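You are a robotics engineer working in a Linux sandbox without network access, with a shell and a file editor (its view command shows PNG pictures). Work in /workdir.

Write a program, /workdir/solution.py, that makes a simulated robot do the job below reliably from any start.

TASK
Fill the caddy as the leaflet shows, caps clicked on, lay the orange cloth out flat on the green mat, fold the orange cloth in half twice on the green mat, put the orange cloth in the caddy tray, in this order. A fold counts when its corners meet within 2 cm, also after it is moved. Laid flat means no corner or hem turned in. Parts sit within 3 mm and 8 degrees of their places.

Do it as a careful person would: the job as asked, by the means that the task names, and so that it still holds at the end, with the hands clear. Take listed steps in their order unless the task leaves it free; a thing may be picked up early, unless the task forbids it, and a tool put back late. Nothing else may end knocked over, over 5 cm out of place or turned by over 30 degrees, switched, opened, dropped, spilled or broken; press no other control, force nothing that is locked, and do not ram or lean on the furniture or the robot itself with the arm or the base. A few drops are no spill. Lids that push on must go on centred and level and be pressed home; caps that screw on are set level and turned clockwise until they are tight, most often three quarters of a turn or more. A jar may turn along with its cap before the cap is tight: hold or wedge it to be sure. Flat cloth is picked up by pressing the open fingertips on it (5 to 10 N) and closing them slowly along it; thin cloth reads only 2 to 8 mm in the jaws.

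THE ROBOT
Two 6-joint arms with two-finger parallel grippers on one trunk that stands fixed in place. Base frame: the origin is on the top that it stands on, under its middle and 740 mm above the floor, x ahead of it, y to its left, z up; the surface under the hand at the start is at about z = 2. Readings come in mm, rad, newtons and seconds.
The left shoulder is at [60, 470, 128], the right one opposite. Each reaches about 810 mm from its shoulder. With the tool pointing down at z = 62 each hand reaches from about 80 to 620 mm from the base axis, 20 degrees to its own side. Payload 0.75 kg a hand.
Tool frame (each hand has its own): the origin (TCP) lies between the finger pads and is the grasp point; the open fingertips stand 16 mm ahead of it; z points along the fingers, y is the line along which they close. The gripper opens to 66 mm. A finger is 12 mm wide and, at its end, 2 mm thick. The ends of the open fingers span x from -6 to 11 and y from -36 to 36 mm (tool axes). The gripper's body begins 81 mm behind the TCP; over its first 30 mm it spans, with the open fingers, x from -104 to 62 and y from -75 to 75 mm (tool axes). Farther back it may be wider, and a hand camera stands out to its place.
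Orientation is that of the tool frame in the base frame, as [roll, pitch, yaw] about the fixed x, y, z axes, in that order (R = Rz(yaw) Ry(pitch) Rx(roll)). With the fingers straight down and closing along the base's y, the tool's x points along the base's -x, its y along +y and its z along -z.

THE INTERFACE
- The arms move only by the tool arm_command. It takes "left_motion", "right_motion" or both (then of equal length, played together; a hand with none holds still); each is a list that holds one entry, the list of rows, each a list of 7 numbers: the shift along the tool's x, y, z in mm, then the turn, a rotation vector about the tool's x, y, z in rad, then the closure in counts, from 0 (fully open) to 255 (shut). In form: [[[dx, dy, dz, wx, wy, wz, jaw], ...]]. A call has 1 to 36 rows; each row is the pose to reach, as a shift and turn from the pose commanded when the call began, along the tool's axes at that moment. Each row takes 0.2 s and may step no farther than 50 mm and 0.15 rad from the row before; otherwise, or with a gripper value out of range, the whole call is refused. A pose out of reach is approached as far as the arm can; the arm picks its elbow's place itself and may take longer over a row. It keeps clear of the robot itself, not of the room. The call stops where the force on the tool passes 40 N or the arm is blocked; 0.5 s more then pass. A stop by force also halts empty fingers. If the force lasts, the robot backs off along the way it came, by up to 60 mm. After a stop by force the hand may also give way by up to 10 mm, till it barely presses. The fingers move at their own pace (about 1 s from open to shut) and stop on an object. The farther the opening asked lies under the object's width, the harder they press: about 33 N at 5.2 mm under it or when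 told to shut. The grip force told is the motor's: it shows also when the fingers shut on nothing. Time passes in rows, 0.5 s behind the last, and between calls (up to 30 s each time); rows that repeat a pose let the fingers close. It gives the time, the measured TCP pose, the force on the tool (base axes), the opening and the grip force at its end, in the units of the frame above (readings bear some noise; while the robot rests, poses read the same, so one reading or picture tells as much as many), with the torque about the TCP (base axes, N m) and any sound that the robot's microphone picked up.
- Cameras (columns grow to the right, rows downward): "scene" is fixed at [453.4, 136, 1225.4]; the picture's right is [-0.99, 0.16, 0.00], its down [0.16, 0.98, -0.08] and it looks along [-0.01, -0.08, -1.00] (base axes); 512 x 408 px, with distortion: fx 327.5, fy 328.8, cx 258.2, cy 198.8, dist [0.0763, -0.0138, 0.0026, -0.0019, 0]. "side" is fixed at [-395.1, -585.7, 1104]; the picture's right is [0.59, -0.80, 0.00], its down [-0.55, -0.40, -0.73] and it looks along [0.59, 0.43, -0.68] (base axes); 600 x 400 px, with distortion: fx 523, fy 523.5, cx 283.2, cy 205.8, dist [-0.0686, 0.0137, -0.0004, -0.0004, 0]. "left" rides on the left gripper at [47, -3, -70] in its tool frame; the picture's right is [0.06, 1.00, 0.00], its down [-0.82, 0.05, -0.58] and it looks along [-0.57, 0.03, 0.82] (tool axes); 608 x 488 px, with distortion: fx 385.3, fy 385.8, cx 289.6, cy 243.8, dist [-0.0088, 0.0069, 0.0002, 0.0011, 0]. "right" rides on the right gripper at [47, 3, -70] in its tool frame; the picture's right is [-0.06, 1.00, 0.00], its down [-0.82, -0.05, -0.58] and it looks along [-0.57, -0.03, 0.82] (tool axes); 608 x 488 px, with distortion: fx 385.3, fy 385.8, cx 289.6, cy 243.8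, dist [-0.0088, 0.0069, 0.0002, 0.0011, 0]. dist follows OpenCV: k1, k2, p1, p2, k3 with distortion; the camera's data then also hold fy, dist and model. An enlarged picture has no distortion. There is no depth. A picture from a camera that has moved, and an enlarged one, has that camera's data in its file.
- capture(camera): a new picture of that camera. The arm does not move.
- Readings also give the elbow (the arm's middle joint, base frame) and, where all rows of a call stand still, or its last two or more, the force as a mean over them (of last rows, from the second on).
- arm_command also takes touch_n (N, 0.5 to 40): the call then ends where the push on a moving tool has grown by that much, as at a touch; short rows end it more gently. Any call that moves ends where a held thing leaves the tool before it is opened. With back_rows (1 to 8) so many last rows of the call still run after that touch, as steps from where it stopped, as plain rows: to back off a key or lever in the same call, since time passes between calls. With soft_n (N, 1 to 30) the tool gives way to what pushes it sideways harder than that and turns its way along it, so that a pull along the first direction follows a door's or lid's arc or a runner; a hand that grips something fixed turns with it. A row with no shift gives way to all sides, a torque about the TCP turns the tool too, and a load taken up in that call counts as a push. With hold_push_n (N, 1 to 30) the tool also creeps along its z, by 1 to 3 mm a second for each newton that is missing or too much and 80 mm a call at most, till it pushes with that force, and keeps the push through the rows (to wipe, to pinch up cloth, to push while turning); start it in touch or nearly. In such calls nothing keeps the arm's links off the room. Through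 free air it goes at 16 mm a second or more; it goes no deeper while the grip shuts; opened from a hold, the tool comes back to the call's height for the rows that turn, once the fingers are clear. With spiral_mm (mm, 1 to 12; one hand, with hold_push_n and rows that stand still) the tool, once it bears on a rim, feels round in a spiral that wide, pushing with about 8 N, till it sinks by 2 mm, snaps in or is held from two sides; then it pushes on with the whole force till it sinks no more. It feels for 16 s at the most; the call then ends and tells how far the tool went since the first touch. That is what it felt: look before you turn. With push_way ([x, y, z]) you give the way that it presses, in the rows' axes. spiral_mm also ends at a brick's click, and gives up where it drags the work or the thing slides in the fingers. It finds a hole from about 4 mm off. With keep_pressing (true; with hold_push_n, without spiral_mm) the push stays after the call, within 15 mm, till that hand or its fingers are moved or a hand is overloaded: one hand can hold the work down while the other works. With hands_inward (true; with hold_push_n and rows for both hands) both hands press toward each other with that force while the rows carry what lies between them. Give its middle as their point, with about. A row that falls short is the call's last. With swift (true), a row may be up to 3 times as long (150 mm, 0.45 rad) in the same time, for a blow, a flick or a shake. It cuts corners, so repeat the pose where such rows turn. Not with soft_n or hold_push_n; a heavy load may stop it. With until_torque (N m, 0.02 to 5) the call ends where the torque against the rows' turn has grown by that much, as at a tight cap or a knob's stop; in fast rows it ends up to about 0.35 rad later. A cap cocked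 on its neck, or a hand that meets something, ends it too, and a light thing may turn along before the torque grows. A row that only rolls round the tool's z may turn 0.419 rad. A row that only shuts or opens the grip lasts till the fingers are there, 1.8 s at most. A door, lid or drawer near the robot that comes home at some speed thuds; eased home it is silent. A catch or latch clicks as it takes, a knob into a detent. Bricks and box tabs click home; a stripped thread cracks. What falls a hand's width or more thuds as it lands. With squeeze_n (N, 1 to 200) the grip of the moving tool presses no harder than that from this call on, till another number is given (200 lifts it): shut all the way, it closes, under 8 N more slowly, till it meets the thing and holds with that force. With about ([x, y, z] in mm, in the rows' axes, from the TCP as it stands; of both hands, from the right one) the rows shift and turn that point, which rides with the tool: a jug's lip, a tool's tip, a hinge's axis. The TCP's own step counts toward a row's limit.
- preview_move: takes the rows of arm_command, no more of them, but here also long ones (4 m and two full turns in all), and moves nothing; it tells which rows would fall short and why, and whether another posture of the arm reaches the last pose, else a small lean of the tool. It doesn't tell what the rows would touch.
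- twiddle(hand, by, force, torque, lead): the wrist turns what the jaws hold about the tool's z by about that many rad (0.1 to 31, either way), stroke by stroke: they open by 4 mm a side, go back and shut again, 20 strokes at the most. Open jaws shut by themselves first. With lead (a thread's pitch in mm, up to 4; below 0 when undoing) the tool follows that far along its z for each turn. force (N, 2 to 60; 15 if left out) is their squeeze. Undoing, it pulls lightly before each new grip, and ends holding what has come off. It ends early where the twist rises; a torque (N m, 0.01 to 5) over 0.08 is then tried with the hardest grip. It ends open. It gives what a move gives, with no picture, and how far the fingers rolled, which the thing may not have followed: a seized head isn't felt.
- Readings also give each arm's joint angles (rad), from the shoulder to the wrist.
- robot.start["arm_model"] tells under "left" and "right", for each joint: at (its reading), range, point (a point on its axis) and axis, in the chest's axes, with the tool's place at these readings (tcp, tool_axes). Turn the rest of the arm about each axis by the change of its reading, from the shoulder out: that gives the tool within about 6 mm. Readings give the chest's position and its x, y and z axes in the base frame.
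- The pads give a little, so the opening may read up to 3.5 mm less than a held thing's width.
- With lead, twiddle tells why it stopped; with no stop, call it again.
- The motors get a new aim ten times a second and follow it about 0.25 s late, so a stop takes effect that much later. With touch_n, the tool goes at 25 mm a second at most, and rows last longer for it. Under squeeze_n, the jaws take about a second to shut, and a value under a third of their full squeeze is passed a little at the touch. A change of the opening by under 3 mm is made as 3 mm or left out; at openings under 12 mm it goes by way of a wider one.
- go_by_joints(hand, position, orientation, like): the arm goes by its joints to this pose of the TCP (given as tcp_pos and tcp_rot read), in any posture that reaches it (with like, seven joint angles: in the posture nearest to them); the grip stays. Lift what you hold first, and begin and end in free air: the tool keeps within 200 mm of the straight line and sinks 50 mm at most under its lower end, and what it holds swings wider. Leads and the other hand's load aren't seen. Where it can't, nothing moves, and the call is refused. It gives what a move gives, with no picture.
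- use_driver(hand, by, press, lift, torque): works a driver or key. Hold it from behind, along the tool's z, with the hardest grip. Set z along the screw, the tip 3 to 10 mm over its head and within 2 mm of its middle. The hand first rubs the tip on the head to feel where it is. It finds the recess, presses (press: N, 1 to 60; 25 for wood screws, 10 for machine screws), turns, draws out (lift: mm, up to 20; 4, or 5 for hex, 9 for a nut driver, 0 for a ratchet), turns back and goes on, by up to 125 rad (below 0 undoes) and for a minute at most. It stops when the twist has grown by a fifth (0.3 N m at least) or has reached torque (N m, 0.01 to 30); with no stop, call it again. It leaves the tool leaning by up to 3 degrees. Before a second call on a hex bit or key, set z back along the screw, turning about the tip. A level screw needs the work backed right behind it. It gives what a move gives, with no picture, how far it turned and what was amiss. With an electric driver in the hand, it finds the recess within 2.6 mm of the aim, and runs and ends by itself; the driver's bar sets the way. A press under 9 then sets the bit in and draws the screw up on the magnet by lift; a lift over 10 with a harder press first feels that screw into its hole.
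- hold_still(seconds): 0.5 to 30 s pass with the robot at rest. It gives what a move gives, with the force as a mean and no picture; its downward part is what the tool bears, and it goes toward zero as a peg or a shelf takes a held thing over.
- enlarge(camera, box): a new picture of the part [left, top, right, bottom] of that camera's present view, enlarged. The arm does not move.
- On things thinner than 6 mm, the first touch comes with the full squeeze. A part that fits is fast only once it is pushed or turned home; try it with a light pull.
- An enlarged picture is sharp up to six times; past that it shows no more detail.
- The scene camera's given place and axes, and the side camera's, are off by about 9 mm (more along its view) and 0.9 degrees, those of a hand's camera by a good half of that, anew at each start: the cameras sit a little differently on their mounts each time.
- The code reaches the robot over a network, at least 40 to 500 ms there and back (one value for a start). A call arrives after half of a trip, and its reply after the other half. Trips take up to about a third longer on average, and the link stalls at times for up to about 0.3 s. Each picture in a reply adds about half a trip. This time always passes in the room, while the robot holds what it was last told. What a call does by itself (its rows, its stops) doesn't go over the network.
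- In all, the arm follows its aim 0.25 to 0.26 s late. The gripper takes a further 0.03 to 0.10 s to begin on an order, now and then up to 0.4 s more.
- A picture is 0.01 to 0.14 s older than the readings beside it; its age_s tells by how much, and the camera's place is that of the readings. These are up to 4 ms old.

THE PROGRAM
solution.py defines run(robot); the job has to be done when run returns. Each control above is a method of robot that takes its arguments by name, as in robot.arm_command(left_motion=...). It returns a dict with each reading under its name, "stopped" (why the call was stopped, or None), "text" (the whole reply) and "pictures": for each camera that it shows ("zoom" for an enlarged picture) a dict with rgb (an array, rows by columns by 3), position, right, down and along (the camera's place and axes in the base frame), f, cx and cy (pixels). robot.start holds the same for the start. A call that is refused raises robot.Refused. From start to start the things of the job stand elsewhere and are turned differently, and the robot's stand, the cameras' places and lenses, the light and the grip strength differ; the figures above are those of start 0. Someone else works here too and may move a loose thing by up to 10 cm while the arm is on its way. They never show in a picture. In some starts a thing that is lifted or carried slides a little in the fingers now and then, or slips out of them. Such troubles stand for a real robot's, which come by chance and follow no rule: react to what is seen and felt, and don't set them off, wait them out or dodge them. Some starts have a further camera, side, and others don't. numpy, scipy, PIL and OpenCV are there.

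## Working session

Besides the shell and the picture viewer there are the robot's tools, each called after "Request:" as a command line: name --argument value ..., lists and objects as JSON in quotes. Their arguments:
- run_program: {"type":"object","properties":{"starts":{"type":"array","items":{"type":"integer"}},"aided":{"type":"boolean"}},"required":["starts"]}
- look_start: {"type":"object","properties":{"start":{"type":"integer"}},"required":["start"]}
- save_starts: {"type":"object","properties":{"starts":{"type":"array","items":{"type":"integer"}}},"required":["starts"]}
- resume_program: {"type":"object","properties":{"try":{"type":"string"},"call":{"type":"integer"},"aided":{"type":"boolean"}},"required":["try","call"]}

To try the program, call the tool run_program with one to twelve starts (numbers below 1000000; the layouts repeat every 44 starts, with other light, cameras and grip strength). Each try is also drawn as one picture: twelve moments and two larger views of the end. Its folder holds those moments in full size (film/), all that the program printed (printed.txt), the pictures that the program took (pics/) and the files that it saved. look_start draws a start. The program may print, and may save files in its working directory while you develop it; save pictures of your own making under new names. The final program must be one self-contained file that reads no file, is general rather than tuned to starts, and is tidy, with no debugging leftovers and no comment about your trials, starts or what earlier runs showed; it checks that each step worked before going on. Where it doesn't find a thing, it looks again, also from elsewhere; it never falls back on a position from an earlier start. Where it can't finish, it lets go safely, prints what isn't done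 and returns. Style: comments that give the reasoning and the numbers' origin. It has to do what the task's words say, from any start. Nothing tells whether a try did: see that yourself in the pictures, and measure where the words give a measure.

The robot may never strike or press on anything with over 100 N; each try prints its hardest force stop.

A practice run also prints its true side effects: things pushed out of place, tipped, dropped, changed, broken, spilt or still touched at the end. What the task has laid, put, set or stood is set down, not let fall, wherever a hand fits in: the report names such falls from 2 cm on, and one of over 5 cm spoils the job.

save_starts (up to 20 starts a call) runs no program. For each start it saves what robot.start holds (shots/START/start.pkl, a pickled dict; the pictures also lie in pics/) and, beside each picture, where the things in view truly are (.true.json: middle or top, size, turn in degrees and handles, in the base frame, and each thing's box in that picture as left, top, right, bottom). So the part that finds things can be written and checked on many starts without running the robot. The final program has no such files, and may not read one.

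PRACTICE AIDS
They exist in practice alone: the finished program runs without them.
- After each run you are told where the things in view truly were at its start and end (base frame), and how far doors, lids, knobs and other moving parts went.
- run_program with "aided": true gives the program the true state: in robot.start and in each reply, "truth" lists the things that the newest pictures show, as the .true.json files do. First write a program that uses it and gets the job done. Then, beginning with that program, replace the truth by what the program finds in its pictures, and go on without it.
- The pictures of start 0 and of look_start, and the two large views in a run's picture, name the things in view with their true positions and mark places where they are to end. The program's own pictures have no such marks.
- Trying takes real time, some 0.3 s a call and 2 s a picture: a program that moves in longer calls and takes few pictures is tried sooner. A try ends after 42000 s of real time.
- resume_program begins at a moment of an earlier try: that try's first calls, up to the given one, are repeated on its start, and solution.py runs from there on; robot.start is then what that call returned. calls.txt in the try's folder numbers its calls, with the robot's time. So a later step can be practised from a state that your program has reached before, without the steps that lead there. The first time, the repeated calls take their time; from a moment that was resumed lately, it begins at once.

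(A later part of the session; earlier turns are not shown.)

```bash
cd /workdir; cat x32.py; cat src/f_cloth.py
```

```text
def job(rig):
    r=rig.robot; r.quiet=True; w=Folding(rig); o=w.look(w.spot); w.note('flat',o)
    o=w.fold_first(o); w.is_folded(o,(276,138))
    w.fold_second(o); o=w.look(w.middle+69*X); w.is_folded(o,138)
    w.carry(o); o=w.look(rig.caddy.world(TRAY_MIDDLE)); w.is_folded(o,138)
def run(robot): resume_run(robot,job,'013_start4',104)


# ---------------------------------------------------------------------------
# The cloth's outline on the table.
# ---------------------------------------------------------------------------

CLOTH_SIDE, CLOTH_TOP = 276.0, 3.0


def largest(mask):
    count, labels, stats, _ = cv2.connectedComponentsWithStats(mask.astype(np.uint8))
    return labels == 1 + np.argmax(stats[1:, cv2.CC_STAT_AREA]) if count > 1 else mask


def cloth_and_table(rgb):
    """Where a picture shows the cloth, and where it shows the bare mat, table or caddy."""
    smooth = cv2.GaussianBlur(rgb.astype(np.float32), (0, 0), 0.7)
    cloth = grown(orange(rgb), 1) & (smooth[..., 0] > 1.12 * smooth[..., 1])
    cloth = binary_fill_holes(cv2.morphologyEx(cloth.astype(np.uint8), cv2.MORPH_OPEN, np.ones((2, 2))))
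    return cloth, grown(green(rgb) | blue(rgb), 2) & ~cloth & ~grown(robot_mask(rgb), 3)


class Vertex:
    """A point where the outline turns outward.

    A free corner of the cloth is sharp and square, with straight hems; where a fold or a crumple
    makes the vertex, it seldom is all three.  `belief` tells from 0 to 1 how much it looks free.
    """

    def __init__(self, rim, place):
        nearest = np.argmin(length(rim - place))
        bend, middles, self.hems = min((self.sides(rim, nearest + k) for k in range(-8, 9, 2)), key=lambda s: s[0])
        steps = np.linalg.lstsq(self.hems.T * [1, -1], middles[1] - middles[0], rcond=None)[0]
        blunt = length(rim - middles[0] - steps[0] * self.hems[0]).min()
        skew = np.arcsin(np.clip(self.hems[0] @ self.hems[1], -1, 1))
        self.flaw = length([bend / 3, skew / 0.17, blunt / 3.5])
        self.place, self.belief, self.pinched = place, 1 / (1 + (self.flaw / 1.5) ** 4), False
        self.outward = unit(place - rim[(nearest + np.arange(-40, 41)) % len(rim)].mean(0))

    @staticmethod
    def sides(rim, index):
        """Lines along the rim from 5 to 32 mm on either side, and how far the rim strays from them."""
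        points = rim[(index + np.outer([1, -1], np.arange(5, 32))) % len(rim)]
        middles, ways = points.mean(1), unit(points[:, 14:].mean(1) - points[:, :13].mean(1))
        return np.abs(np.cross(points - middles[:, None], ways[:, None])[..., 2]).max(1).sum(), middles, ways


class Outline:
    """The cloth's footprint, from pictures taken from several sides, in cells of 1 mm."""

    def __init__(self, cameras, around, half=330, z=CLOTH_TOP):
        self.cameras, self.origin = cameras, at_height(np.round(around) - half, z)
        size = (2 * half + 1,) * 2
        points = self.origin + np.stack([*np.indices(size), np.zeros(size)], -1)
        self.covered, self.bare = [], []
        for camera in cameras:
            pixels = camera.project(points)
            for views, mask in zip((self.covered, self.bare), cloth_and_table(camera.rgb)):
                views.append(sample(np.pad(mask, 1).astype(np.float32), pixels + 1) > 0.5)
        # What stands high seems to lie farther off, so only what no picture shows bare is counted.
        bare = np.any(self.bare, 0)
        self.mask = largest(np.any(self.covered, 0) & ~bare & (points[..., 0] < 620))
        self.area = self.mask.sum()
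        self.found = self.area > 400
        if self.found:
            self.middle = points[self.mask].mean(0)
            self.inside = distance_transform_edt(self.mask) - distance_transform_edt(~self.mask)
            contour = max(cv2.findContours(self.mask.astype(np.uint8), cv2.RETR_EXTERNAL, cv2.CHAIN_APPROX_NONE)[0], key=len)
            # So much of the rim has no bare table beside it: a finger or the picture's border cuts it.
            self.hidden = (~grown(bare, 4)[contour[:, 0, 1], contour[:, 0, 0]]).sum()
            rim = gaussian_filter1d(self.world(contour), 1.0, axis=0, mode="wrap")
            run = np.r_[0, np.cumsum(length(np.diff(rim, axis=0)))]
            self.rim = np.stack([np.interp(np.arange(run[-1]), run, rim[:, k]) for k in range(3)], -1)
            self.hull = self.world(cv2.approxPolyDP(cv2.convexHull(contour), 5.0, True))

    def world(self, contour):
        return self.origin + np.c_[contour[:, 0, ::-1], np.zeros(len(contour))]

    def depth(self, points):
        """How far these points lie inside the footprint."""
        return sample(self.inside, (np.asarray(points) - self.origin)[..., 1::-1])

    def box(self, along):
        """The smallest rectangle around the footprint: its axes, the first one nearest to `along`, and its size."""
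        angle = np.radians(cv2.minAreaRect(self.rim[:, :2].astype(np.float32))[2])
        axes = turn(Z * (bearing(along) + wrap(4 * (angle - bearing(along))) / 4))
        return axes, np.ptp(self.rim @ axes[:, :2], axis=0)

    def corners(self, along):
        """The outermost points, seen along that way: far left, far right, near right, near left."""
        own = self.rim @ self.box(along)[0]
        return np.array([self.rim[np.argmax(own @ way)] for way in ([1, 1, 0], [1, -1, 0], [-1, -1, 0], [-1, 1, 0])])

    def edge(self, point, inward, within=30):
        """Where a line that comes in this way meets the cloth, near this point."""
        line = point + np.arange(-within, within, 0.5)[:, None] * inward
        inside = self.depth(line) > 0 if self.found else [True]
        if inside[0] or not np.any(inside):
            raise Setback("the cloth is not where it was")
        return line[np.argmax(inside)]

    def pinch_near(self, vertex, along, width, inset):
        """The spot nearest to a vertex where both fingertips, `width` apart, stand so far inside."""
        offsets = np.stack([*np.indices((61, 61)) * 2.0 - 60, np.zeros((61, 61))], -1).reshape(-1, 3)
        feet = np.array([a * width / 2 * along + b * 5 * np.cross(Z, along) for a in (-1, 1) for b in (-1, 1)])
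        shortfall = np.maximum(0, inset - self.depth(vertex + offsets[:, None] + feet)).mean(1)
        return vertex + offsets[np.argmin(length(offsets) + 8 * shortfall)]


# ---------------------------------------------------------------------------
# Hands on the cloth.  A spot is where a hand's fingertips are, with the tool's axes.
# ---------------------------------------------------------------------------

PINCH_WIDTH = 36.0
DRAG_LAG = 6.0  # how far a pressed hand trails its command
HELD = 0.7  # the jaws read 2 mm or more on cloth, and 0 on nothing
HAND = np.vstack([HAND_BODY, finger_points(PINCH_WIDTH)])


def tip_of(arm):
    return arm.pose[0] + arm.pose[1] @ TIP


def drawn_back(spot, distance):
    return tip_pose(spot[0] - distance * spot[1][:, 2], spot[1])


class ClothHands:
    def __init__(self, rig):
        self.rig, self.mat = rig, rig.mat

    def note(self, *a):
        pass

    def gap(self, pose):
        """The room between a hand and the furniture, the caddy, and the parts that stand in its wells."""
        points = pose[0] + HAND @ pose[1].T
        own = self.rig.caddy.own(points)
        boxes = ((np.r_[-CADDY_HALF, 0], np.r_[CADDY_HALF, CADDY_TOP]), ((86, -82, 0), (106, 0, 84)), ((76, -6, 0), (116, 34, 51)),
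                 ((80, 52, 0), (112, 84, 99)))
        return min(room_gap(self.mat, points), *(box_gap(own, *box).min() for box in boxes))

    def hand_at(self, arm, tip, yaw, grounded=False):
        """The pose with the fingertips at `tip`, leaning as little as reach and room ask; None if there is none.

        On the table the hand leans only about the line of its fingertips, so that both touch.
        """
        own = arm.heading(tip)
        for lean in np.arange(0, 0.61 if grounded else 1.01, 0.05):
            axes = tool_axes(yaw, lean * np.sign(np.cos(yaw - own))) if grounded else tool_axes(own, lean, own - yaw)
            if arm.reaches(tip_pose(tip, axes), 0.7) and self.gap(tip_pose(tip, axes)) > 7:
                return tip_pose(tip, axes)
        return None

    def eased(self, arm, tip, axes):
        """The pose with the fingertips at `tip`, leant away from the shoulder where the reach asks for it."""
        poses = [tip_pose(tip, turn(np.cross(level(arm.heading(tip)), Z) * lean) @ axes) for lean in np.arange(0, 0.71, 0.05)]
        return next((pose for pose in poses if arm.reaches(pose, 0.7)), poses[-1])

    def facing(self, arm, tip, axes):
        """A pose 100 mm from the spot, with that in the camera's view."""
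        poses = [drawn_back((tip, turn(np.cross(level(arm.heading(tip)), Z) * lean) @ axes), 100) for lean in np.arange(0, 0.71, 0.05)]
        return next((pose for pose in poses if arm.reaches(pose, 0.7)), poses[-1])

    def look(self, around):
        """The cloth's outline, seen by both hands from above, and by turned hands too if fingers hide a part."""
        rig, cameras = self.rig, []
        for spin in (0, 0.7, -0.7):
            views = {}
            for arm in rig.arms:
                poses = (rig.view_of(arm, around, 0, lean, spin, 470, 0.15) for lean in np.arange(0.0, 0.9, 0.1))
                views[arm] = next((pose for pose in poses if arm.reaches(pose, 0.6)), rig.home(arm))
            rig.swing(views, jaws={arm: 0 for arm in rig.arms})
            cameras += [rig.look(arm) for arm in rig.arms]
            outline = Outline(cameras, around)
            if not outline.found or outline.hidden < 8:
                break
        return outline

    def find(self, around):
        """Looks for the cloth there, and then all over the table."""
        for place in [around] + [self.mat.world([x, y, 0]) for x, y in ((0, -330), (0, 0), (-120, -200), (-50, 250))]:
            outline = self.look(place)
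            if outline.found and length(outline.middle - place) > 120:
                outline = self.look(outline.middle)
            if outline.area > 6000:
                return outline
        raise Trouble("the cloth was not found")

    def hover(self, poses):
        """Brings these hands to their poses, the left one first, and any other one out of their way."""
        rig = self.rig
        rig.swing({rig.left: poses.get(rig.left) or rig.home(rig.left), rig.right: rig.home(rig.right)})
        if rig.right in poses:
            rig.swing({rig.right: poses[rig.right]})

    def pressing(self, arms, force):
        """Options for a call that presses straight down.  Two hands can only press along their fingers."""
        return dict(hold_push_n=force, **({"push_way": (arms[0].aim[1].T @ -Z).tolist()} if len(arms) == 1 else {}))

    def touch(self, spots, width, force):
        """Sets the fingertips on the cloth, so far apart."""
        rig, arms = self.rig, list(spots)
        rig.move({arm: [tip_pose(tip + 30 * Z, axes)] for arm, (tip, axes) in spots.items()},
                 jaws={arm: jaw_for(width) for arm in arms})
        rig.settle(arms, 1.5, 2)
        rig.move({arm: [tip_pose(tip + 4 * Z, axes)] for arm, (tip, axes) in spots.items()}, speed=60, free=False)
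        rig.stay({arm: arm.jaw for arm in arms}, rows=3, **self.pressing(arms, force))

    def slide(self, orders, force):
        """Each hand shifts along the table, and slowly works its fingers meanwhile; orders are (shift, jaw)."""
        rows = {}
        for arm, (shift, jaw) in orders.items():
            arm.jaw = jaw
            rows[arm] = [tuple((place + share * shift, axes) for place, axes in (arm.reading, arm.aim))
                         for share in np.linspace(0.2, 1, 7)[1:]]
        self.rig.send(rows, gradually=True, **(self.pressing(list(orders), force) if force else {}))
        for arm in orders:
            arm.goal, arm.target = arm.q, None

    def pinch(self, spots, width):
        """Gathers a ridge between the pressed fingertips; returns the hands that missed."""
        self.touch(spots, width, 7)
        self.slide({arm: (0 * Z, SHUT) for arm in spots}, 7)
        self.note("pinch")
        return [arm for arm in spots if arm.width < HELD]

    def wipe(self, arm, spot, shift, width):
        """Pushes the top layer along under lightly pressed fingertips, until they have truly gone that far."""
        self.touch({arm: spot}, width, 3)
        start, way = tip_of(arm), unit(shift)
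        for lag in (3, 0, 0):
            missing = (shift + start - tip_of(arm)) @ way
            if missing > 2.5:
                self.slide({arm: ((missing + lag) * way, arm.jaw)}, 3)
        self.note("wiped %.0f" % ((tip_of(arm) - start) @ way))
        self.lift([arm], 35)

    def lift(self, arms, height):
        for arm in arms:
            arm.target = None
        self.rig.move({arm: [self.eased(arm, tip_of(arm) + height * Z, arm.pose[1])] for arm in arms}, speed=120, free=False)
        for arm in arms:
            self.rig.fix_aim(arm)

    def let_go(self):
        """Sets down what a hand still holds of the cloth, and takes both hands away."""
        rig = self.rig
        holding = [arm for arm in rig.arms if arm.jaw == SHUT and arm.width > HELD and tip_of(arm)[2] > 30]
        if holding:
            paths = {}
            for arm in holding:
                # It is put down where it hangs if that is over the mat, or else at the mat's nearest part.
                place = self.mat.world(np.clip(self.mat.own(tip_of(arm)), (-140, -200, 0), (110, 120, 0)))
                paths[arm] = [self.eased(arm, at_height(place, z), arm.pose[1]) for z in (max(tip_of(arm)[2], 60), 25)]
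                arm.target = None
            rig.move(paths, speed=120, free=False)
        rig.stay({arm: jaw_for(max(arm.width, 30)) for arm in rig.arms}, rows=2)
        rig.go_home(rig.arms)


# ---------------------------------------------------------------------------
# Laying the cloth out flat.
#
# Hung from anywhere, a cloth has a corner lowest.  So a heap is trailed out by one hand, which
# bares a corner.  Then both hands lift the two likeliest corners, draw them apart and lay the cloth
# down again, until they have had two neighbours.  The last wrinkles are wiped out.
# ---------------------------------------------------------------------------

class Pinch:
    """One fingertip stays at `anchor`, and the other comes to it from `anchor + PINCH_WIDTH * out`."""

    def __init__(self, hands, arm, anchor, out, yaw, vertex):
        self.hands, self.arm, self.anchor, self.out, self.yaw, self.vertex = hands, arm, anchor, out, yaw, vertex

    def moved(self, anchor, angle=0.0):
        return Pinch(self.hands, self.arm, anchor, turn(Z * angle) @ self.out, self.yaw + angle, self.vertex)

    def open_pose(self, height=0.0, grounded=True):
        return self.hands.hand_at(self.arm, self.anchor + self.out * PINCH_WIDTH / 2 + Z * height, self.yaw, grounded)

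    def pose(self, height=0.0, grounded=False):
        return self.hands.hand_at(self.arm, self.anchor + Z * height, self.yaw, grounded)


def needed(pose):
    if not pose:
        raise Setback("a hand has no room there")
    return pose


class Flattening(ClothHands):
    def __init__(self, rig):
        super().__init__(rig)
        # The cloth is laid toward the robot, and as near to its middle line as the caddy leaves room for.
        self.spot = self.mat.world([-20, min(-55 - self.mat.place[1], 55), CLOTH_TOP])
        # The pinches last let go of, and the way that they led the cloth.
        self.released, self.led = [], None

    def plan_pinch(self, arm, outline, vertex, out, angle=0.0):
        """The fingers close along `out`, or as near to that as there is room.

        Of the two yaws that do so, the hand takes the one that suits a later turn by `angle`.
        """
        own = arm.heading(vertex.place) - angle / 2
        for twist in (0, 0.25, -0.25, 0.5, -0.5, 0.75, -0.75):
            along = turn(Z * twist) @ out
            anchor = outline.pinch_near(vertex.place, along, PINCH_WIDTH, 7) - along * PINCH_WIDTH / 2
            pinch = Pinch(self, arm, anchor, along, own + wrap(2 * (bearing(along) + np.pi / 2 - own)) / 2, vertex)
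            if pinch.open_pose(0) and pinch.open_pose(110, False) and pinch.pose(0, True) and pinch.pose(40):
                return pinch
        return None

    def take(self, pinches):
        """Each hand pinches up its vertex, after a look from close by; one that misses tries farther in."""
        rig = self.rig
        self.hover({p.arm: p.open_pose(110, False) for p in pinches})
        for inset in (7, 10, 14):
            spots = {}
            for p in pinches:
                close = Outline([rig.picture(p.arm)], p.vertex.place, 110)
                near = close.rim[length(close.rim - p.vertex.place) < (20 if inset == 7 else 45)] if close.found else []
                if not len(near):
                    raise Setback("the cloth is not where it was")
                middle = close.pinch_near(near[np.argmax(near @ p.vertex.outward)], p.out, PINCH_WIDTH, inset)
                p.anchor = middle - p.out * PINCH_WIDTH / 2
                spots[p.arm] = (middle, needed(p.open_pose())[1])
            self.touch(spots, PINCH_WIDTH, 6)
            self.slide({p.arm: (-(PINCH_WIDTH / 2 + DRAG_LAG) * p.out, SHUT) for p in pinches}, 6)
            self.note("shut")
            pinches = [p for p in pinches if p.arm.width < HELD]
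            if not pinches:
                return
            self.lift([p.arm for p in pinches], 35)
            rig.move({p.arm: [needed(p.open_pose(110, False))] for p in pinches}, jaws={p.arm: 0 for p in pinches})
        raise Setback("the pinch missed the cloth")

    def release(self, pinches, lead, force=5):
        """Undoes the pinches: pressed fingers that open spread the ridge between them flat again."""
        arms = [p.arm for p in pinches]
        if force:
            self.rig.stay({arm: SHUT for arm in arms}, rows=2, **self.pressing(arms, force))
        self.slide({p.arm: ((PINCH_WIDTH / 2 + DRAG_LAG) * p.out, jaw_for(PINCH_WIDTH + 3)) for p in pinches}, force)
        self.note("open")
        self.lift(arms, 110)
        self.released, self.led = pinches, lead

    def trail(self, outline, vertices):
        """The right hand hangs the cloth from one vertex and trails it out across the mat."""
        arm, way = self.rig.right, self.mat.axes[:, 1]
        for vertex in sorted(vertices, key=lambda v: -v.belief - length(v.place - outline.middle) / 200):
            options = [self.plan_pinch(arm, outline, vertex, turn(Z * angle) @ vertex.outward) for angle in (0.79, -0.79, 1.57)]
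            if any(options):
                break
        else:
            raise Trouble("the cloth lies out of reach")
        pinch = min(filter(None, options), key=lambda p: length(p.anchor + p.out * PINCH_WIDTH / 2 - vertex.place))
        self.take([pinch])
        end = self.spot + 110 * way - 20 * X
        start = end - 420 * way
        stages = [(pinch.anchor, 40), ((pinch.anchor + start) / 2, 220), (start, 375),
                  (end - 230 * way, 170), (end - 40 * way, 15), (end, 8)]
        path = [needed(pinch.moved(place).pose(height)) for place, height in stages]
        self.rig.move({arm: path[:3]}, speed=160, rest=2, free=False)
        self.rig.move({arm: path[3:]}, speed=150, free=False)
        self.release([pinch.moved(end)], way, self.trail_force)

    def lay_paths(self, outline, pinches, span):
        """Both hands' paths up to where the cloth hangs and down to where it lies, `span` apart by then."""
        line, middle = pinches[0].anchor - pinches[1].anchor, (pinches[0].anchor + pinches[1].anchor) / 2
        across = self.mat.axes[:, 1]
        angle = wrap(bearing(across) - bearing(line))
        # The hands lead and the cloth follows them, with the same face up as before.
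        lead = self.mat.axes[:, 0] * np.sign((middle - outline.middle) @ np.cross(line, Z))
        # The left hand keeps to its place beside the caddy, however far the right one goes out.
        end = self.spot + (CLOTH_SIDE / 2 - 14) * lead + 100 * across
        start = end - (340 if lead[0] > 0 else 290) * lead

        def held(left, share, apart):
            places = left, left - apart * turn(Z * angle * share) @ unit(line)
            return [p.moved(place, angle * share) for p, place in zip(pinches, places)]

        stages = []
        for share in np.linspace(0, 1, 5):
            half = turn(Z * angle * share) @ line / 2
            place = middle + (start - length(line) / 2 * across - middle) * share
            stages.append((held(place + half, share, length(line)), min(280, 45 + 345 * share), False))
        stages += [(held(place, 1, span), height, height < 20)
                   for place, height in ((start, 280), ((start + end) / 2, 115), (end - 35 * lead, 14), (end, 5))]
        paths = {p.arm: [needed(pair[k].pose(height, grounded)) for pair, height, grounded in stages]
                 for k, p in enumerate(pinches)}
        for p in stages[-1][0]:
            needed(p.open_pose())
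        return paths, stages[-1][0], lead

    def plan_lay(self, outline, vertices):
        """Pinches at the two vertices most like neighbouring corners that the hands can manage."""
        offers = []
        for pair in itertools.permutations(vertices, 2):
            line = pair[0].place - pair[1].place
            angle = wrap(bearing(self.mat.axes[:, 1]) - bearing(line))
            if 165 < length(line) < 380 and abs(angle) < 1.9:
                aside = (outline.rim - pair[0].place) @ np.cross(Z, unit(line))
                # A corner's hem leads to its neighbour, and little cloth lies beyond the line between them.
                hem = max(v.belief * np.exp(-(1 - (v.hems @ unit(way)).max()) / 0.045) for v, way in zip(pair, (-line, line)))
                offers.append((100 * (pair[0].belief + pair[1].belief) + 60 * hem - min(aside.max(), -aside.min())
                               - 0.5 * abs(length(line) - 270) - 20 * abs(angle)
                               - 150 * (pair[0].pinched and pair[1].pinched), pair, unit(line), angle))
        for worth, pair, line, angle in sorted(offers, key=lambda offer: -offer[0]):
            pinches = [self.plan_pinch(arm, outline, vertex, out, angle)
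                       for arm, vertex, out in zip(self.rig.arms, pair, (line, -line))]
            if all(pinches) and length(pinches[0].anchor - pinches[1].anchor) > 140:
                try:
                    self.lay_paths(outline, pinches, 200)
                    self.note("pair %.0f" % worth, outline, pair)
                    return pinches
                except Setback:
                    pass
        return None

    def lay(self, outline, pinches):
        rig = self.rig
        self.take(pinches)
        paths = self.lay_paths(outline, pinches, 200)[0]
        rig.move({arm: path[:5] for arm, path in paths.items()}, speed=160, turning=0.8, rest=1, free=False)
        # The right hand creeps outward until the cloth between the hands is taut.
        rig.stay({rig.right: SHUT}, rows=2, hold_push_n=2, push_way=(rig.right.aim[1].T @ -self.mat.axes[:, 1]).tolist())
        span = length(tip_of(rig.left) - tip_of(rig.right))
        self.note("taut %.0f of %.0f" % (span, length(pinches[0].anchor - pinches[1].anchor)))
        paths, ends, lead = self.lay_paths(outline, pinches, min(span - 2, 290))
        rig.move({arm: path[5:] for arm, path in paths.items()}, speed=130, free=False)
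        self.note("laid")
        self.release(ends, lead)

    def smooth(self, outline):
        """Presses a hand on each end of a diagonal and wipes them apart; then the same on the other one."""
        rig = self.rig
        far_left, far_right, near_right, near_left = outline.corners(X)
        for corners in ((near_left, far_right), (far_left, near_right)):
            spots, orders = {}, {}
            for arm, corner in zip(rig.arms, corners):
                out = unit(corner - outline.middle)
                # The fingertips stand side by side across the diagonal, or as nearly so as there is room.
                for yaw in sorted(arm.heading(corner) + np.arange(-1.6, 1.61, 0.2), key=lambda a: abs(np.sin(a - bearing(out)))):
                    tip = outline.pinch_near(corner, level(yaw + np.pi / 2), self.wipe_width, 6)
                    poses = [self.hand_at(arm, tip + step, yaw, True) for step in (25 * out, 0 * Z, 60 * Z)]
                    if all(poses):
                        break
                spots[arm], orders[arm] = (tip, needed(all(poses) and poses[0])[1]), (30 * out, jaw_for(self.wipe_width))
            self.hover({arm: self.eased(arm, tip + 110 * Z, axes) for arm, (tip, axes) in spots.items()})
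            self.touch(spots, self.wipe_width, 4)
            self.slide(orders, 4)
            self.note("wipe")
            self.lift(rig.arms, 110)

    def vertices(self, outline):
        """The outline's vertices, with what is known of them from the last move."""
        vertices = [Vertex(outline.rim, place) for place in outline.hull]
        if self.led is not None:
            last = min(vertices, key=lambda v: v.place @ self.led)
            last.belief = max(last.belief, 0.6)
        for p in self.released:
            distances = [length(v.place - p.anchor - PINCH_WIDTH * p.out) for v in vertices]
            if min(distances) < 45:
                vertex = vertices[np.argmin(distances)]
                vertex.belief, vertex.pinched = max(vertex.belief, 0.7 * p.vertex.belief), True
        self.released, self.led = [], None
        return vertices

    def is_flat(self, outline):
        """Four clean corners on the mat, a side's length apart, with the whole cloth spread between them."""
        corners = outline.corners(X)
        sides = length(corners - np.roll(corners, 1, 0))
        flaws = [Vertex(outline.rim, corner).flaw for corner in corners]
        self.note("square %.3f sides %s flaws %s hidden %d" % (outline.area / CLOTH_SIDE ** 2, sides.round(), np.round(flaws, 1), outline.hidden))
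        return (outline.area > 0.96 * CLOTH_SIDE ** 2 and sides.min() > CLOTH_SIDE - 11 and max(flaws) < 2
                and np.all(np.abs(self.mat.own(corners)[:, :2]) < MAT_HALF))

    def flatten(self, around):
        """Returns the outline of the cloth, flat on the mat."""
        smoothed = 0
        for _ in range(self.rounds):
            outline = self.find(around)
            around = outline.middle
            if self.is_flat(outline):
                return outline
            try:
                if outline.area > 0.87 * CLOTH_SIDE ** 2 and smoothed < 1:
                    smoothed += 1
                    self.note("smooth", outline)
                    self.smooth(outline)
                    continue
                smoothed, vertices = 0, self.vertices(outline)
                pinches = outline.area > 24000 and self.plan_lay(outline, vertices)
                if pinches:
                    self.lay(outline, pinches)
                else:
                    self.note("trail", outline)
                    self.trail(outline, vertices)
                around = self.spot
            except Setback as setback:
                self.note("setback %s" % setback)
                self.let_go()
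        raise Trouble("the cloth could not be laid flat")
```

```bash
cd /workdir; cat src/c_rig.py; cat src/dev.py src/devk.py
```

```text
# ---------------------------------------------------------------------------
# The robot as a whole: moving its arms to true poses, and looking.
# ---------------------------------------------------------------------------

ROW_TIME, ROWS_A_CALL = 0.2, 36
SHUT, FULL_WIDTH = 255, 66.0
# Views of a point from which an arm's errors can be told apart, as
# (heading away from the arm's own, lean, spin, distance).
CALIBRATION_VIEWS = [(0, 0.0, 0, 400), (0.45, 0.35, 0.3, 280), (0, 0.0, 0.9, 260), (0, 0.55, 0, 270),
                     (-0.45, 0.3, -0.3, 250), (0, 0.0, -0.9, 260)]


def jaw_for(width):
    return int(round(np.clip(SHUT * (1 - width / FULL_WIDTH), 0, SHUT)))


class Rig:
    def __init__(self, robot):
        self.robot = robot
        self.left, self.right = Arm("left", robot.start), Arm("right", robot.start)
        self.arms = (self.left, self.right)
        self.fixed_cameras = [name for name in ("scene", "side") if name in robot.start["pictures"]]
        self.caddy = self.mat = self.landmarks = None
        self.surveyed, self.heard = False, []

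    def rows_for(self, arm, poses):
        """What the joints have to read at each of these true poses."""
        plan = [arm.joints_for(pose) for pose in poses]
        if any(q is None for q in plan):
            raise Setback("the %s hand cannot reach %s" % (arm.name, poses[-1][0].round()))
        return plan

    def move(self, paths, speed=190.0, turning=0.55, jaws=None, rest=0, free=True, **options):
        """Takes each arm's tool through its list of true poses along straight lines, in step.

        Speed is in mm/s and turning in rad/s.  `free` says that nothing pushes on the tools, so
        that where they end tells of the joints' friction.
        """
        corners = {arm: [arm.target or arm.pose] + list(path) for arm, path in paths.items()}
        poses = {arm: [] for arm in paths}
        for k in range(len(next(iter(paths.values())))):
            seconds = max(max(length(c[k + 1][0] - c[k][0]) / speed,
                              length(turn_of(c[k][1].T @ c[k + 1][1])) / turning) for c in corners.values())
            count = max(1, int(np.ceil(seconds / ROW_TIME)))
            for arm, c in corners.items():
                poses[arm] += [between(c[k], c[k + 1], (n + 1) / count) for n in range(count)]
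        plans = {arm: self.rows_for(arm, poses[arm] + poses[arm][-1:] * rest) for arm in paths}
        for arm, path in paths.items():
            arm.target = path[-1]
        return self.play(plans, jaws, free, **options)

    def swing(self, goals, jaws=None):
        """Takes each arm to a true pose by turning its joints evenly, which no wrist can snag on."""
        ends = {arm: self.rows_for(arm, [pose])[0] for arm, pose in goals.items()}
        count = 1 + int(max(np.abs(q - arm.q).max() for arm, q in ends.items()) / 0.12)
        for arm, pose in goals.items():
            arm.target = pose
        return self.play({arm: list(np.linspace(arm.q, q, count + 1)[1:]) for arm, q in ends.items()}, jaws)

    def play(self, plans, jaws=None, free=True, **options):
        """Sends each arm through its list of joint readings; returns the last reply."""
        before = {arm: arm.q for arm in plans}
        for arm, jaw in (jaws or {}).items():
            arm.jaw = jaw
        steps = {arm: [(arm.forward(arm.q), arm.aim)] + [(arm.forward(q), arm.command_for(q)) for q in plan]
                 for arm, plan in plans.items()}
        rows = {arm: [] for arm in plans}
        for k in range(1, len(next(iter(steps.values())))):
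            # A row may step 50 mm and 0.15 rad at the most; a longer one is cut up.
            count = 1 + int(max(max(length(s[k][1][0] - s[k - 1][1][0]) / 48,
                                    length(turn_of(s[k - 1][1][1].T @ s[k][1][1])) / 0.135) for s in steps.values()))
            for arm, s in steps.items():
                rows[arm] += [tuple(between(a, b, (n + 1) / count) for a, b in zip(s[k - 1], s[k]))
                              for n in range(count)]
        first, total = 0, len(next(iter(rows.values())))
        while first < total:
            # Beyond 1.4 rad from a call's start, rotation vectors step farther than their turns do.
            last = first + 1
            while last < min(total, first + ROWS_A_CALL) and all(
                    length(turn_of(arm.aim[1].T @ rows[arm][last][1][1])) < 1.4 for arm in rows):
                last += 1
            reply = self.send({arm: rows[arm][first:last] for arm in rows}, **options)
            first = total if reply["stopped"] else last
        for arm in plans:
            if free and not reply["stopped"]:
                arm.learn(before[arm])
        return reply

    def send(self, rows, gradually=False, **options):
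        """One call.  Rows are (reading expected, pose commanded) for each arm.

        The fingers are told their new opening at once, or gradually over the rows.
        """
        motions = {}
        for arm, steps in rows.items():
            position, axes = arm.aim
            jaws = np.linspace(jaw_for(arm.width) if gradually else arm.jaw, arm.jaw, len(steps) + 1)[1:]
            # Under 12 mm the gripper doesn't follow small steps, so the last of the way is one step.
            jaws[jaws > jaw_for(13)] = arm.jaw if arm.jaw > jaw_for(13) else jaw_for(13)
            motions[arm.name + "_motion"] = [[
                [*map(float, axes.T @ (aim[0] - position)), *map(float, turn_of(axes.T @ aim[1])), int(round(jaw))]
                for (_, aim), jaw in zip(steps, jaws)]]
        reply = self.robot.arm_command(**motions, **options)
        self.heard.append(str(reply.get("heard", "")))
        if "hand out of reach" in reply["text"] and not reply["stopped"] and any(
                np.abs(motion)[..., :6].max() > 1e-6 for motion in motions.values()):
            reply["stopped"] = "out of reach"
        for arm in self.arms:
            arm.read(reply)
        for arm, steps in rows.items():
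            expected, arm.aim = steps[-1]
            if "is now the measured one" in (reply["stopped"] or "") and "touch_n" not in options:
                arm.aim = arm.reading
            elif reply["stopped"]:
                # The robot has put the command where the tool got to, which only the readings tell.
                expected, aim = min(steps, key=lambda step: length(step[0][0] - arm.reading[0])
                                    + 100 * length(turn_of(step[0][1].T @ arm.reading[1])))
                arm.aim = (aim[0] + arm.reading[0] - expected[0], aim[1])
            elif "hold_push_n" in options:
                ahead = arm.aim[1] @ options.get("push_way", Z)
                arm.aim = (arm.aim[0] + ahead * (ahead @ (arm.reading[0] - expected[0])), arm.aim[1])
            else:
                continue
            arm.goal, arm.target, arm.aim_known = arm.q, None, False
        if reply["stopped"] and "touch_n" not in options and "spiral_mm" not in options:
            raise Setback("a move was stopped: " + reply["stopped"])
        return reply

    def stay(self, jaws, rows=1, **options):
        """Works the fingers and leaves the commanded poses as they are."""
        for arm, jaw in jaws.items():
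            arm.jaw = jaw
        return self.send({arm: [(arm.reading, arm.aim)] * rows for arm in jaws}, **options)

    def settle(self, arms, within=1.5, tries=3):
        """Repeats the last pose until the tools stand that near to it."""
        for _ in range(tries):
            off = [arm for arm in arms if length(arm.pose[0] - arm.target[0]) > within]
            if not off:
                return
            for arm in off:
                arm.goal = arm.q
            self.move({arm: [arm.target] for arm in off})

    def ease_in(self, arm, pose):
        """Comes down on a pose from 20 mm above it, and returns the picture taken there.

        Every joint gets a run-up well beyond its friction, always from the same side.  So the tool
        ends within about half a millimetre of where it did the time before.
        """
        q, above = self.rows_for(arm, [pose, raised(pose, 20)])
        above = np.where(np.abs(q - above) < 0.002, q, above)
        # What the way down lacks of that is made up beforehand, up there, where nothing is near.
        extra = np.where(q > above, 1, -1) * np.maximum(0.012 + FRICTION - np.abs(q - above), 0)
        arm.target = pose
        self.play({arm: [above] + [above - share * extra for share in (1, 1, 0.5)]
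                   + list(np.linspace(above, q, 6))}, free=False)
        return self.picture(arm)

    def ease_on(self, arm, depth):
        """Goes straight down from where the tool is.  Joints that would barely move are left stuck."""
        change = self.rows_for(arm, [raised(arm.pose, -depth)])[0] - arm.q
        shares = np.linspace(0, 1, 4 + int(depth / 6))[1:]
        self.play({arm: [arm.goal + share * change * (np.abs(change) > 0.0015) for share in shares]}, free=False)
        arm.target = None

    def picture(self, arm):
        """A picture from the hand's camera, with the pose that the camera truly has."""
        camera = Camera(self.robot.capture(camera=arm.name)["pictures"][arm.name])
        arm.read_camera(camera)
        return camera.placed(*arm.eye(arm.pose))

    def learn_from(self, arm, camera):
        """Refines the arm's errors by the landmarks in its newest picture, and places that anew."""
        span, slack = (0.14, 15) if not arm.sightings else (0.05, 8) if len(arm.sightings) < 4 else (0.012, 3)
        seen = Sighting(camera, self.landmarks, span, slack)
        if seen.good:
            arm.sightings.append((arm.q, seen))
            calibrate(self.arms, self.landmarks, 0.01 if self.surveyed else 100)
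        return camera.placed(*arm.eye(arm.pose))

    def look(self, arm):
        return self.learn_from(arm, self.picture(arm))

    def view_of(self, arm, point, aside=0.0, lean=0.0, spin=0.0, distance=300.0, high=0.2):
        """The tool's pose that shows the point `high` rad above the picture's middle, clear of the fingers."""
        axes = tool_axes(arm.heading(point) + aside, lean, spin)
        sight = axes @ arm.mount[1] @ unit([0, -np.tan(high), 1])
        return np.asarray(point) - distance * sight - axes @ arm.mount[0], axes

    def home(self, arm):
        """A pose above the table in front of the arm's shoulder, out of the other arm's way."""
        inward = -np.sign(arm.shoulder[1])
        return at_height(arm.shoulder + 250 * level(0.3 * inward), 280), tool_axes(0.3 * inward)

    def fix_aim(self, arm):
        """Makes the commanded pose known: rows go from it, and go_by_joints alone sets it outright."""
        arm.goal = arm.q
        aim = arm.command_for(arm.q)
        try:
            reply = self.robot.go_by_joints(hand=arm.name, position=aim[0].tolist(),
                                            orientation=Rotation.from_matrix(aim[1]).as_euler("xyz").tolist(),
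                                            like=np.insert(arm.q * arm.signs, 2, 0).tolist())
        except self.robot.Refused:
            return
        arm.read(reply)
        arm.aim, arm.aim_known, arm.goal, arm.target = aim, not reply["stopped"], arm.q, None

    def rise(self, arms, height=240):
        """Lifts the hands straight up, as near to this height as they can."""
        paths = {}
        for arm in arms:
            place, axes = arm.pose
            poses = [(at_height(place, max(place[2], z)), axes) for z in np.arange(height, 0, -20)]
            paths[arm] = [next((pose for pose in poses if arm.reaches(pose)), arm.pose)]
            arm.target = None
        self.move(paths, free=False)

    def go_home(self, arms):
        self.rise(arms)
        for arm in arms:
            self.fix_aim(arm)
        self.swing({arm: self.home(arm) for arm in arms})

    def find_station(self, rough):
        """Finds caddy and mat with the left hand's camera.  The caddy so found anchors the frame."""
        for view in CALIBRATION_VIEWS:
            self.swing({self.left: self.view_of(self.left, at_height(rough.place, 10) - 30 * Y, *view[:3], 400)})
            camera = self.picture(self.left)
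            self.caddy = find_caddy(camera)
            seen = self.caddy and Sighting(camera, [self.caddy], 0.1, 25)
            self.mat = seen and seen.good and find_mat(seen.camera, self.caddy)
            if self.mat:
                self.mat.loose, self.landmarks = 8.0, [self.caddy, self.mat]
                self.learn_from(self.left, camera)
                return
        raise Trouble("the caddy and the mat were not found")

    def survey(self):
        """Finds the mat and the caddy, and calibrates both arms on them."""
        self.go_home(self.arms)
        for name in self.fixed_cameras:
            rough = find_caddy(Camera(self.robot.capture(camera=name)["pictures"][name]))
            if rough:
                break
        else:
            raise Trouble("no fixed camera shows the caddy")
        self.find_station(rough)
        for arm in self.arms:
            # The caddy has the most edges; where it is out of reach, the arm's side of the mat serves.
            middle = self.mat.world([0, np.sign(arm.shoulder[1]) * 130, 0])
            point = self.caddy.world([90, -50, 10]) if arm is self.left else self.mat.world([60, 90, 0])
            pictures = []
            for view in CALIBRATION_VIEWS[arm is self.left:]:
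                poses = [self.view_of(arm, target, *view) for target in (point, middle)]
                self.swing({arm: poses[0] if arm.reaches(poses[0], 0.6) else poses[1]})
                pictures.append(self.look(arm).rgb)
            # The last view is of the mat alone, against which the black fingertips stand out.
            self.swing({arm: self.view_of(arm, middle, 0, 0.15, 0, 300)})
            camera = self.picture(arm)
            arm.tips = find_tips(arm, pictures + [camera.rgb])
            self.learn_from(arm, camera)
            if len(arm.sightings) < 4 or arm.tips is None:
                raise Trouble("the %s hand's camera could not be calibrated" % arm.name)
            self.swing({arm: self.home(arm)})
            self.mat.loose = 0.5
        # The caddy is loose: from here on it is tracked, and only the mat still serves for calibration.
        self.surveyed = self.caddy.stale = True
        self.caddy = self.mat.caddy = Caddy(self.caddy.place)


# ---- dev only ----
import builtins, pickle, time, traceback
np.set_printoptions(suppress=True,linewidth=200,precision=1)
def print(*a):
    with open('out.txt','a') as f: builtins.print(*a,file=f)
class Spy:
    def __init__(s,robot):
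        s._r=robot; s.start=robot.start; s.Refused=robot.Refused; s.log=[]; s.t0=time.time(); s.last=robot.start; s.truth={}; s.npic=0; s.quiet=False
        s.note(robot.start); s.my=s.truth['green mat']['top'][1] if 'green mat' in s.truth else None
    def note(s,r):
        T=r.get('truth') or []
        for t in (T['things'] if isinstance(T,dict) else T): s.truth[t['name']]=t
    def __getattr__(s,k):
        f=getattr(s._r,k)
        def g(**kw):
            r=f(**kw); s.note(r)
            d={a:v for a,v in r.items() if a!='pictures'}; d.update(call=k,kw=kw,wall=time.time()-s.t0); s.log.append(d)
            if 'time_s' in r: s.last=r
            if k=='go_by_joints' and not s.quiet: print(f"  #{len(s.log)} t={r['time_s']} gbj {kw['hand']}",np.array(r[kw['hand']+'_tcp_pos'])-kw['position'],r['stopped'])
            if k=='arm_command' and not s.quiet:
                o={a:v for a,v in kw.items() if 'motion' not in a}
                for h in ('left','right'):
                    if h+'_motion' in kw:
                        arm=getattr(DEV['rig'],h); arm.read(r); p=arm.pose[0]; m=kw[h+'_motion'][0]
                        print(f"  #{len(s.log)} t={r['time_s']} w={time.time()-s.t0:.0f} {h[0]} n={len(m)} jaw={m[-1][6]} p={p} err={(p-arm.target[0]) if arm.target else ''} F={r[h+'_wrist_force']} wd={r[h+'_width']} {o or ''}")
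            if r.get('stopped'): print(f'     #{len(s.log)} TEXT',r['stopped'][:160])
            if 'heard' in r: print(f'     #{len(s.log)} SOUND',r['heard'])
            return r
        return g
DEV={}
def tw(p):
    """true base frame -> my frame"""
    rig=DEV['rig']; return rig.mat.world(np.array(p,float)-[374,rig.robot.my,0])
def tcloth(tag=''):
    c=DEV['rig'].robot.truth['orange cloth']; C=tw(c['own_corners'])
    if tag: print('  CLOTH',tag,C.round().astype(int).tolist(),c['lies_open'],c['top_z'])
    return C
def film(name,P,half=260):
    rig=DEV['rig']; r=rig.robot
    if name not in rig.fixed_cameras: return
    c=Camera(r.start['pictures'][name]); u=c.project(np.array(P,float)); k=half*c.focus[0]/c.depth(P); H,W=c.rgb.shape[:2]
    r.enlarge(camera=name,box=[int(v) for v in (max(0,u[0]-k*W/H),max(0,u[1]-k),min(W,u[0]+k*W/H),min(H,u[1]+k))])
_lf=Rig.learn_from
def _learn_from(self,arm,camera):
    n=len(arm.sightings); c=_lf(self,arm,camera)
    if len(arm.sightings)>n:
        s=arm.sightings[-1][1]; d=s.change[:3]+np.cross(s.change[3:6],arm.pose[0]-s.camera.position)
        print(f'  #{len(self.robot.log)} sight {arm.name} n={s.count} share={s.share:.2f} tip moved {d} rot {length(s.change[3:6])*57.3:.2f}')
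    else: print(f'  #{len(self.robot.log)} no sighting {arm.name}')
    return c
Rig.learn_from=_learn_from
def dev_run(robot,job):
    spy=Spy(robot); rig=DEV['rig']=Rig(spy)
    try: job(rig)
    except Exception: print(traceback.format_exc())
    finally: pickle.dump(spy.log,open('log.pkl','wb'))
def save_outline(o,tag,marks=()):
    """plan picture of an outline + its cameras, for offline work"""
    C=tcloth(); n=len(DEV['rig'].robot.log)+DEV.get('base',0); save_state()
    pickle.dump(dict(cams=[{k:v for k,v in c.__dict__.items() if k!="smooth"} for c in o.cameras],around=o.origin+330,C=C,mat=DEV['rig'].mat.place,tag=tag,marks=marks),open(f'o{n:03d}.pkl','wb'))
def save_state():
    rig=DEV['rig']; keep=lambda o,drop:{k:v for k,v in o.__dict__.items() if k not in drop}
    pickle.dump(dict(arms=[dict(keep(a,('sightings','lens')),sightings=[(q,dict(equations=s.equations,places=s.places,pose=(s.camera.position,s.camera.axes))) for q,s in a.sightings]) for a in rig.arms],
        mat=rig.mat.place,anchor=rig.landmarks[0].place,caddy=rig.caddy.place,empty=rig.caddy.empty,my=rig.robot.my,truth=rig.robot.truth),open(f's{len(rig.robot.log)+DEV.get("base",0):03d}.pkl','wb'))
def resume_run(robot,job,run,call):
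    import types
    st=pickle.load(open(f'/workdir/runs/{run}/s{call:03d}.pkl','rb')); start=pickle.load(open(f'/workdir/shots/{int(run.split("start")[1])%44}/start.pkl','rb'))
    spy=Spy(robot); spy.start=start; spy.truth=st['truth']; spy.my=st['my']; rig=DEV['rig']=Rig(spy); DEV['base']=call
    rig.caddy=Caddy(st['caddy']); rig.caddy.empty=st['empty']; rig.mat=Mat(st['mat'],rig.caddy); rig.mat.loose=.5; rig.surveyed=True; an=Caddy(st.get('anchor',st['caddy'])); an.stale=True; rig.landmarks=[an,rig.mat]
    for a,d in zip(rig.arms,st['arms']):
        a.__dict__.update(d); a.sightings=[(q,types.SimpleNamespace(equations=s['equations'],places=s['places'],camera=a.lens.placed(*s['pose']))) for q,s in d['sightings']]
    try: job(rig)
    except Exception: print(traceback.format_exc())
    finally: pickle.dump(spy.log,open('log.pkl','wb'))


# ---- dev: cloth notes ----
def _cnote(self,tag,o=None,pair=()):
    rig=self.rig; r=rig.robot
    if 'orange cloth' in r.truth:
        c=r.truth['orange cloth']; C=tw(c['own_corners']); t=f"{C.round().astype(int).tolist()} {c['lies_open']} {c['top_z']}"
    else: C=np.zeros((4,3)); t=''
    extra=' '.join('c%d:%.0f/%.2f'%(np.argmin(length(C-v.place)),length(C-v.place).min(),v.belief) for v in pair)
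    print(f"K #{len(r.log)+DEV.get('base',0)} t={r.last.get('time_s',0):.0f} w={time.time()-r.t0:.0f} |{tag} {extra}| {[a.width for a in rig.arms]} |{t}")
    if o is not None and not DEV.get('dry'):
        n=len(r.log)+DEV.get('base',0); save_state()
        pickle.dump(dict(cams=[{k:v for k,v in c.__dict__.items() if k!="smooth"} for c in o.cameras],around=o.origin+330,C=C,mat=rig.mat.place,tag=tag,marks=[(v.place,v.place) for v in pair]),open(f'o{n:03d}.pkl','wb'))
ClothHands.note=_cnote
Flattening.trail_force=0; Flattening.wipe_width=14; Flattening.rounds=12; Folding.fold_slack=40; Folding.fold_tries=1
def _shot(self,tag,*arms):
    if DEV.get('shots',1):
        for a in arms: self.rig.picture(a)
    self.note(tag+' '+' '.join(str(tip_of(a).round().astype(int)).replace(' ',',') for a in self.rig.arms))
ClothHands.shot=_shot
```

Request:
resume_program --try "013_start4" --call 104 --aided true

```text
start 4: the program ran to its end; ended at 254 s after 31 calls; force stops 0; side effects: ck cloth is still touched; picture: runs/039_start4/film.png
truly, at the start (base frame, mm): screen spray middle [591.0, 235.0, 45.0], turned 178.0 degrees; putty pot middle [669.0, 275.0, 22.0], turned -3.0 degrees; red dust brush middle [560.0, 317.0, 39.0], turned -81.0 degrees; yellow swab tube middle [461.0, 411.0, 35.0], turned 150.0 degrees; teal spray cap middle [656.0, -19.0, 13.0], turned -50.0 degrees; purple pot cap middle [680.0, 442.0, 5.0], turned -62.0 degrees; black tube cap middle [689.0, 157.0, 7.0], turned 75.0 degrees; orange cloth middle [283.0, -396.0, 15.0], its own corners [[262.0, -416.0, 1.0], [351.0, -465.0, 1.0], [293.0, -464.0, 33.0], [276.0, -298.0, 1.0]], 21% lying open; green mat top [374.0, -40.0, 2.0], turned -90.0 degrees; caddy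 tray top [306.0, 280.0, 4.0], turned -90.0 degrees; yellow mended phone middle [467.0, 755.0, 77.0], turned -90.0 degrees; green mended phone middle [467.0, 675.0, 77.0], turned -90.0 degrees; test charger middle [345.0, 795.0, 19.0], turned -90.0 degrees; blue mended phone middle [467.0, 835.0, 77.0], turned -90.0 degrees; black mended phone middle [467.0, 595.0, 77.0], turned -90.0 degrees; charging lead plug middle [324.0, 602.0, 4.0], turned 0.0 degrees
truly, at the end (base frame, mm): screen spray middle [591.0, 235.0, 45.0], turned 178.0 degrees; putty pot middle [669.0, 275.0, 22.0], turned -3.0 degrees; red dust brush middle [560.0, 317.0, 39.0], turned -81.0 degrees; yellow swab tube middle [461.0, 411.0, 35.0], turned 150.0 degrees; teal spray cap middle [656.0, -19.0, 13.0], turned -50.0 degrees; purple pot cap middle [680.0, 442.0, 5.0], turned -62.0 degrees; black tube cap middle [689.0, 157.0, 7.0], turned 75.0 degrees; orange cloth middle [343.0, -95.0, 13.0], its own corners [[206.0, -159.0, 3.0], [204.0, -158.0, 7.0], [480.0, -153.0, 4.0], [482.0, -153.0, 3.0]], 48% lying open; green mat top [374.0, -40.0, 2.0], turned -90.0 degrees; caddy tray top [306.0, 280.0, 4.0], turned -90.0 degrees; care caddy middle [337.0, 280.0, 12.0], turned -90.0 degrees; caddy leaflet middle [646.0, -285.0, 133.0], turned -90.0 degrees
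```

```bash
cd /workdir; grep -v sight runs/039_start4/out.txt | cut -c1-260 | head -40; ls runs/039_start4/pics | head -40
```

```text
K #110 t=197 w=22 |flat | [65.9, 65.9] |[[223, 127, 5], [237, -149, 4], [511, -131, 3], [498, 141, 6]] 1.0 9.0
K #122 t=224 w=128 |pinch | [1.7, 1.7] |[[221, 110, 5], [239, -137, 3], [515, -111, 3], [497, 129, 6]] 0.9 16.0
K #126 t=233 w=220 |hang | [1.7, 1.7] |[[221, -273, 35], [215, -294, 51], [485, -280, 38], [491, -249, 38]] 0.12 171.0
K #127 t=238 w=270 |laid | [1.7, 1.7] |[[221, -161, 3], [218, -160, 7], [494, -159, 4], [496, -159, 3]] 0.48 22.0
K #133 t=249 w=373 |box [284. 143.] fill 0.966 hidden 30 | [1.7, 65.7] |[[220, -160, 3], [218, -159, 7], [494, -159, 4], [496, -159, 3]] 0.5 19.0
K #134 t=252 w=396 |lifted [225,-52,,64] [,256,-200,,295] | [1.7, 65.7] |[[214, -160, 3], [212, -159, 7], [488, -154, 4], [490, -154, 3]] 0.48 72.0
Traceback (most recent call last):
  File "solution.py", line 2468, in resume_run
    try: job(rig)
         ~~~^^^^^
  File "solution.py", line 2514, in job
    w.fold_second(o); o=w.look(w.middle+69*X); w.is_folded(o,138)
    ~~~~~~~~~~~~~^^^
  File "solution.py", line 2294, in fold_second
    rig.swing({right: finger(-40, 62, 60)}, jaws={right: 0})
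    ~~~~~~~~~^^^^^^^^^^^^^^^^^^^^^^^^^^^^^^^^^^^^^^^^^^^^^^^
  File "solution.py", line 694, in swing
    return self.play({arm: list(np.linspace(arm.q, q, count + 1)[1:]) for arm, q in ends.items()}, jaws)
           ~~~~~~~~~^^^^^^^^^^^^^^^^^^^^^^^^^^^^^^^^^^^^^^^^^^^^^^^^^^^^^^^^^^^^^^^^^^^^^^^^^^^^^^^^^^^^
  File "solution.py", line 718, in play
    reply = self.send({arm: rows[arm][first:last] for arm in rows}, **options)
  File "solution.py", line 762, in send
    raise Setback("a move was stopped: " + reply["stopped"])
<run_path>.Setback: a move was stopped: out of reach

132_right.json
132_right.png
134_left.json
134_left.png
135_right.json
135_right.png
137_left.json
137_left.png
138_right.json
138_right.png
144_left.json
144_left.png
145_right.json
145_right.png
165_right.json
165_right.png
```

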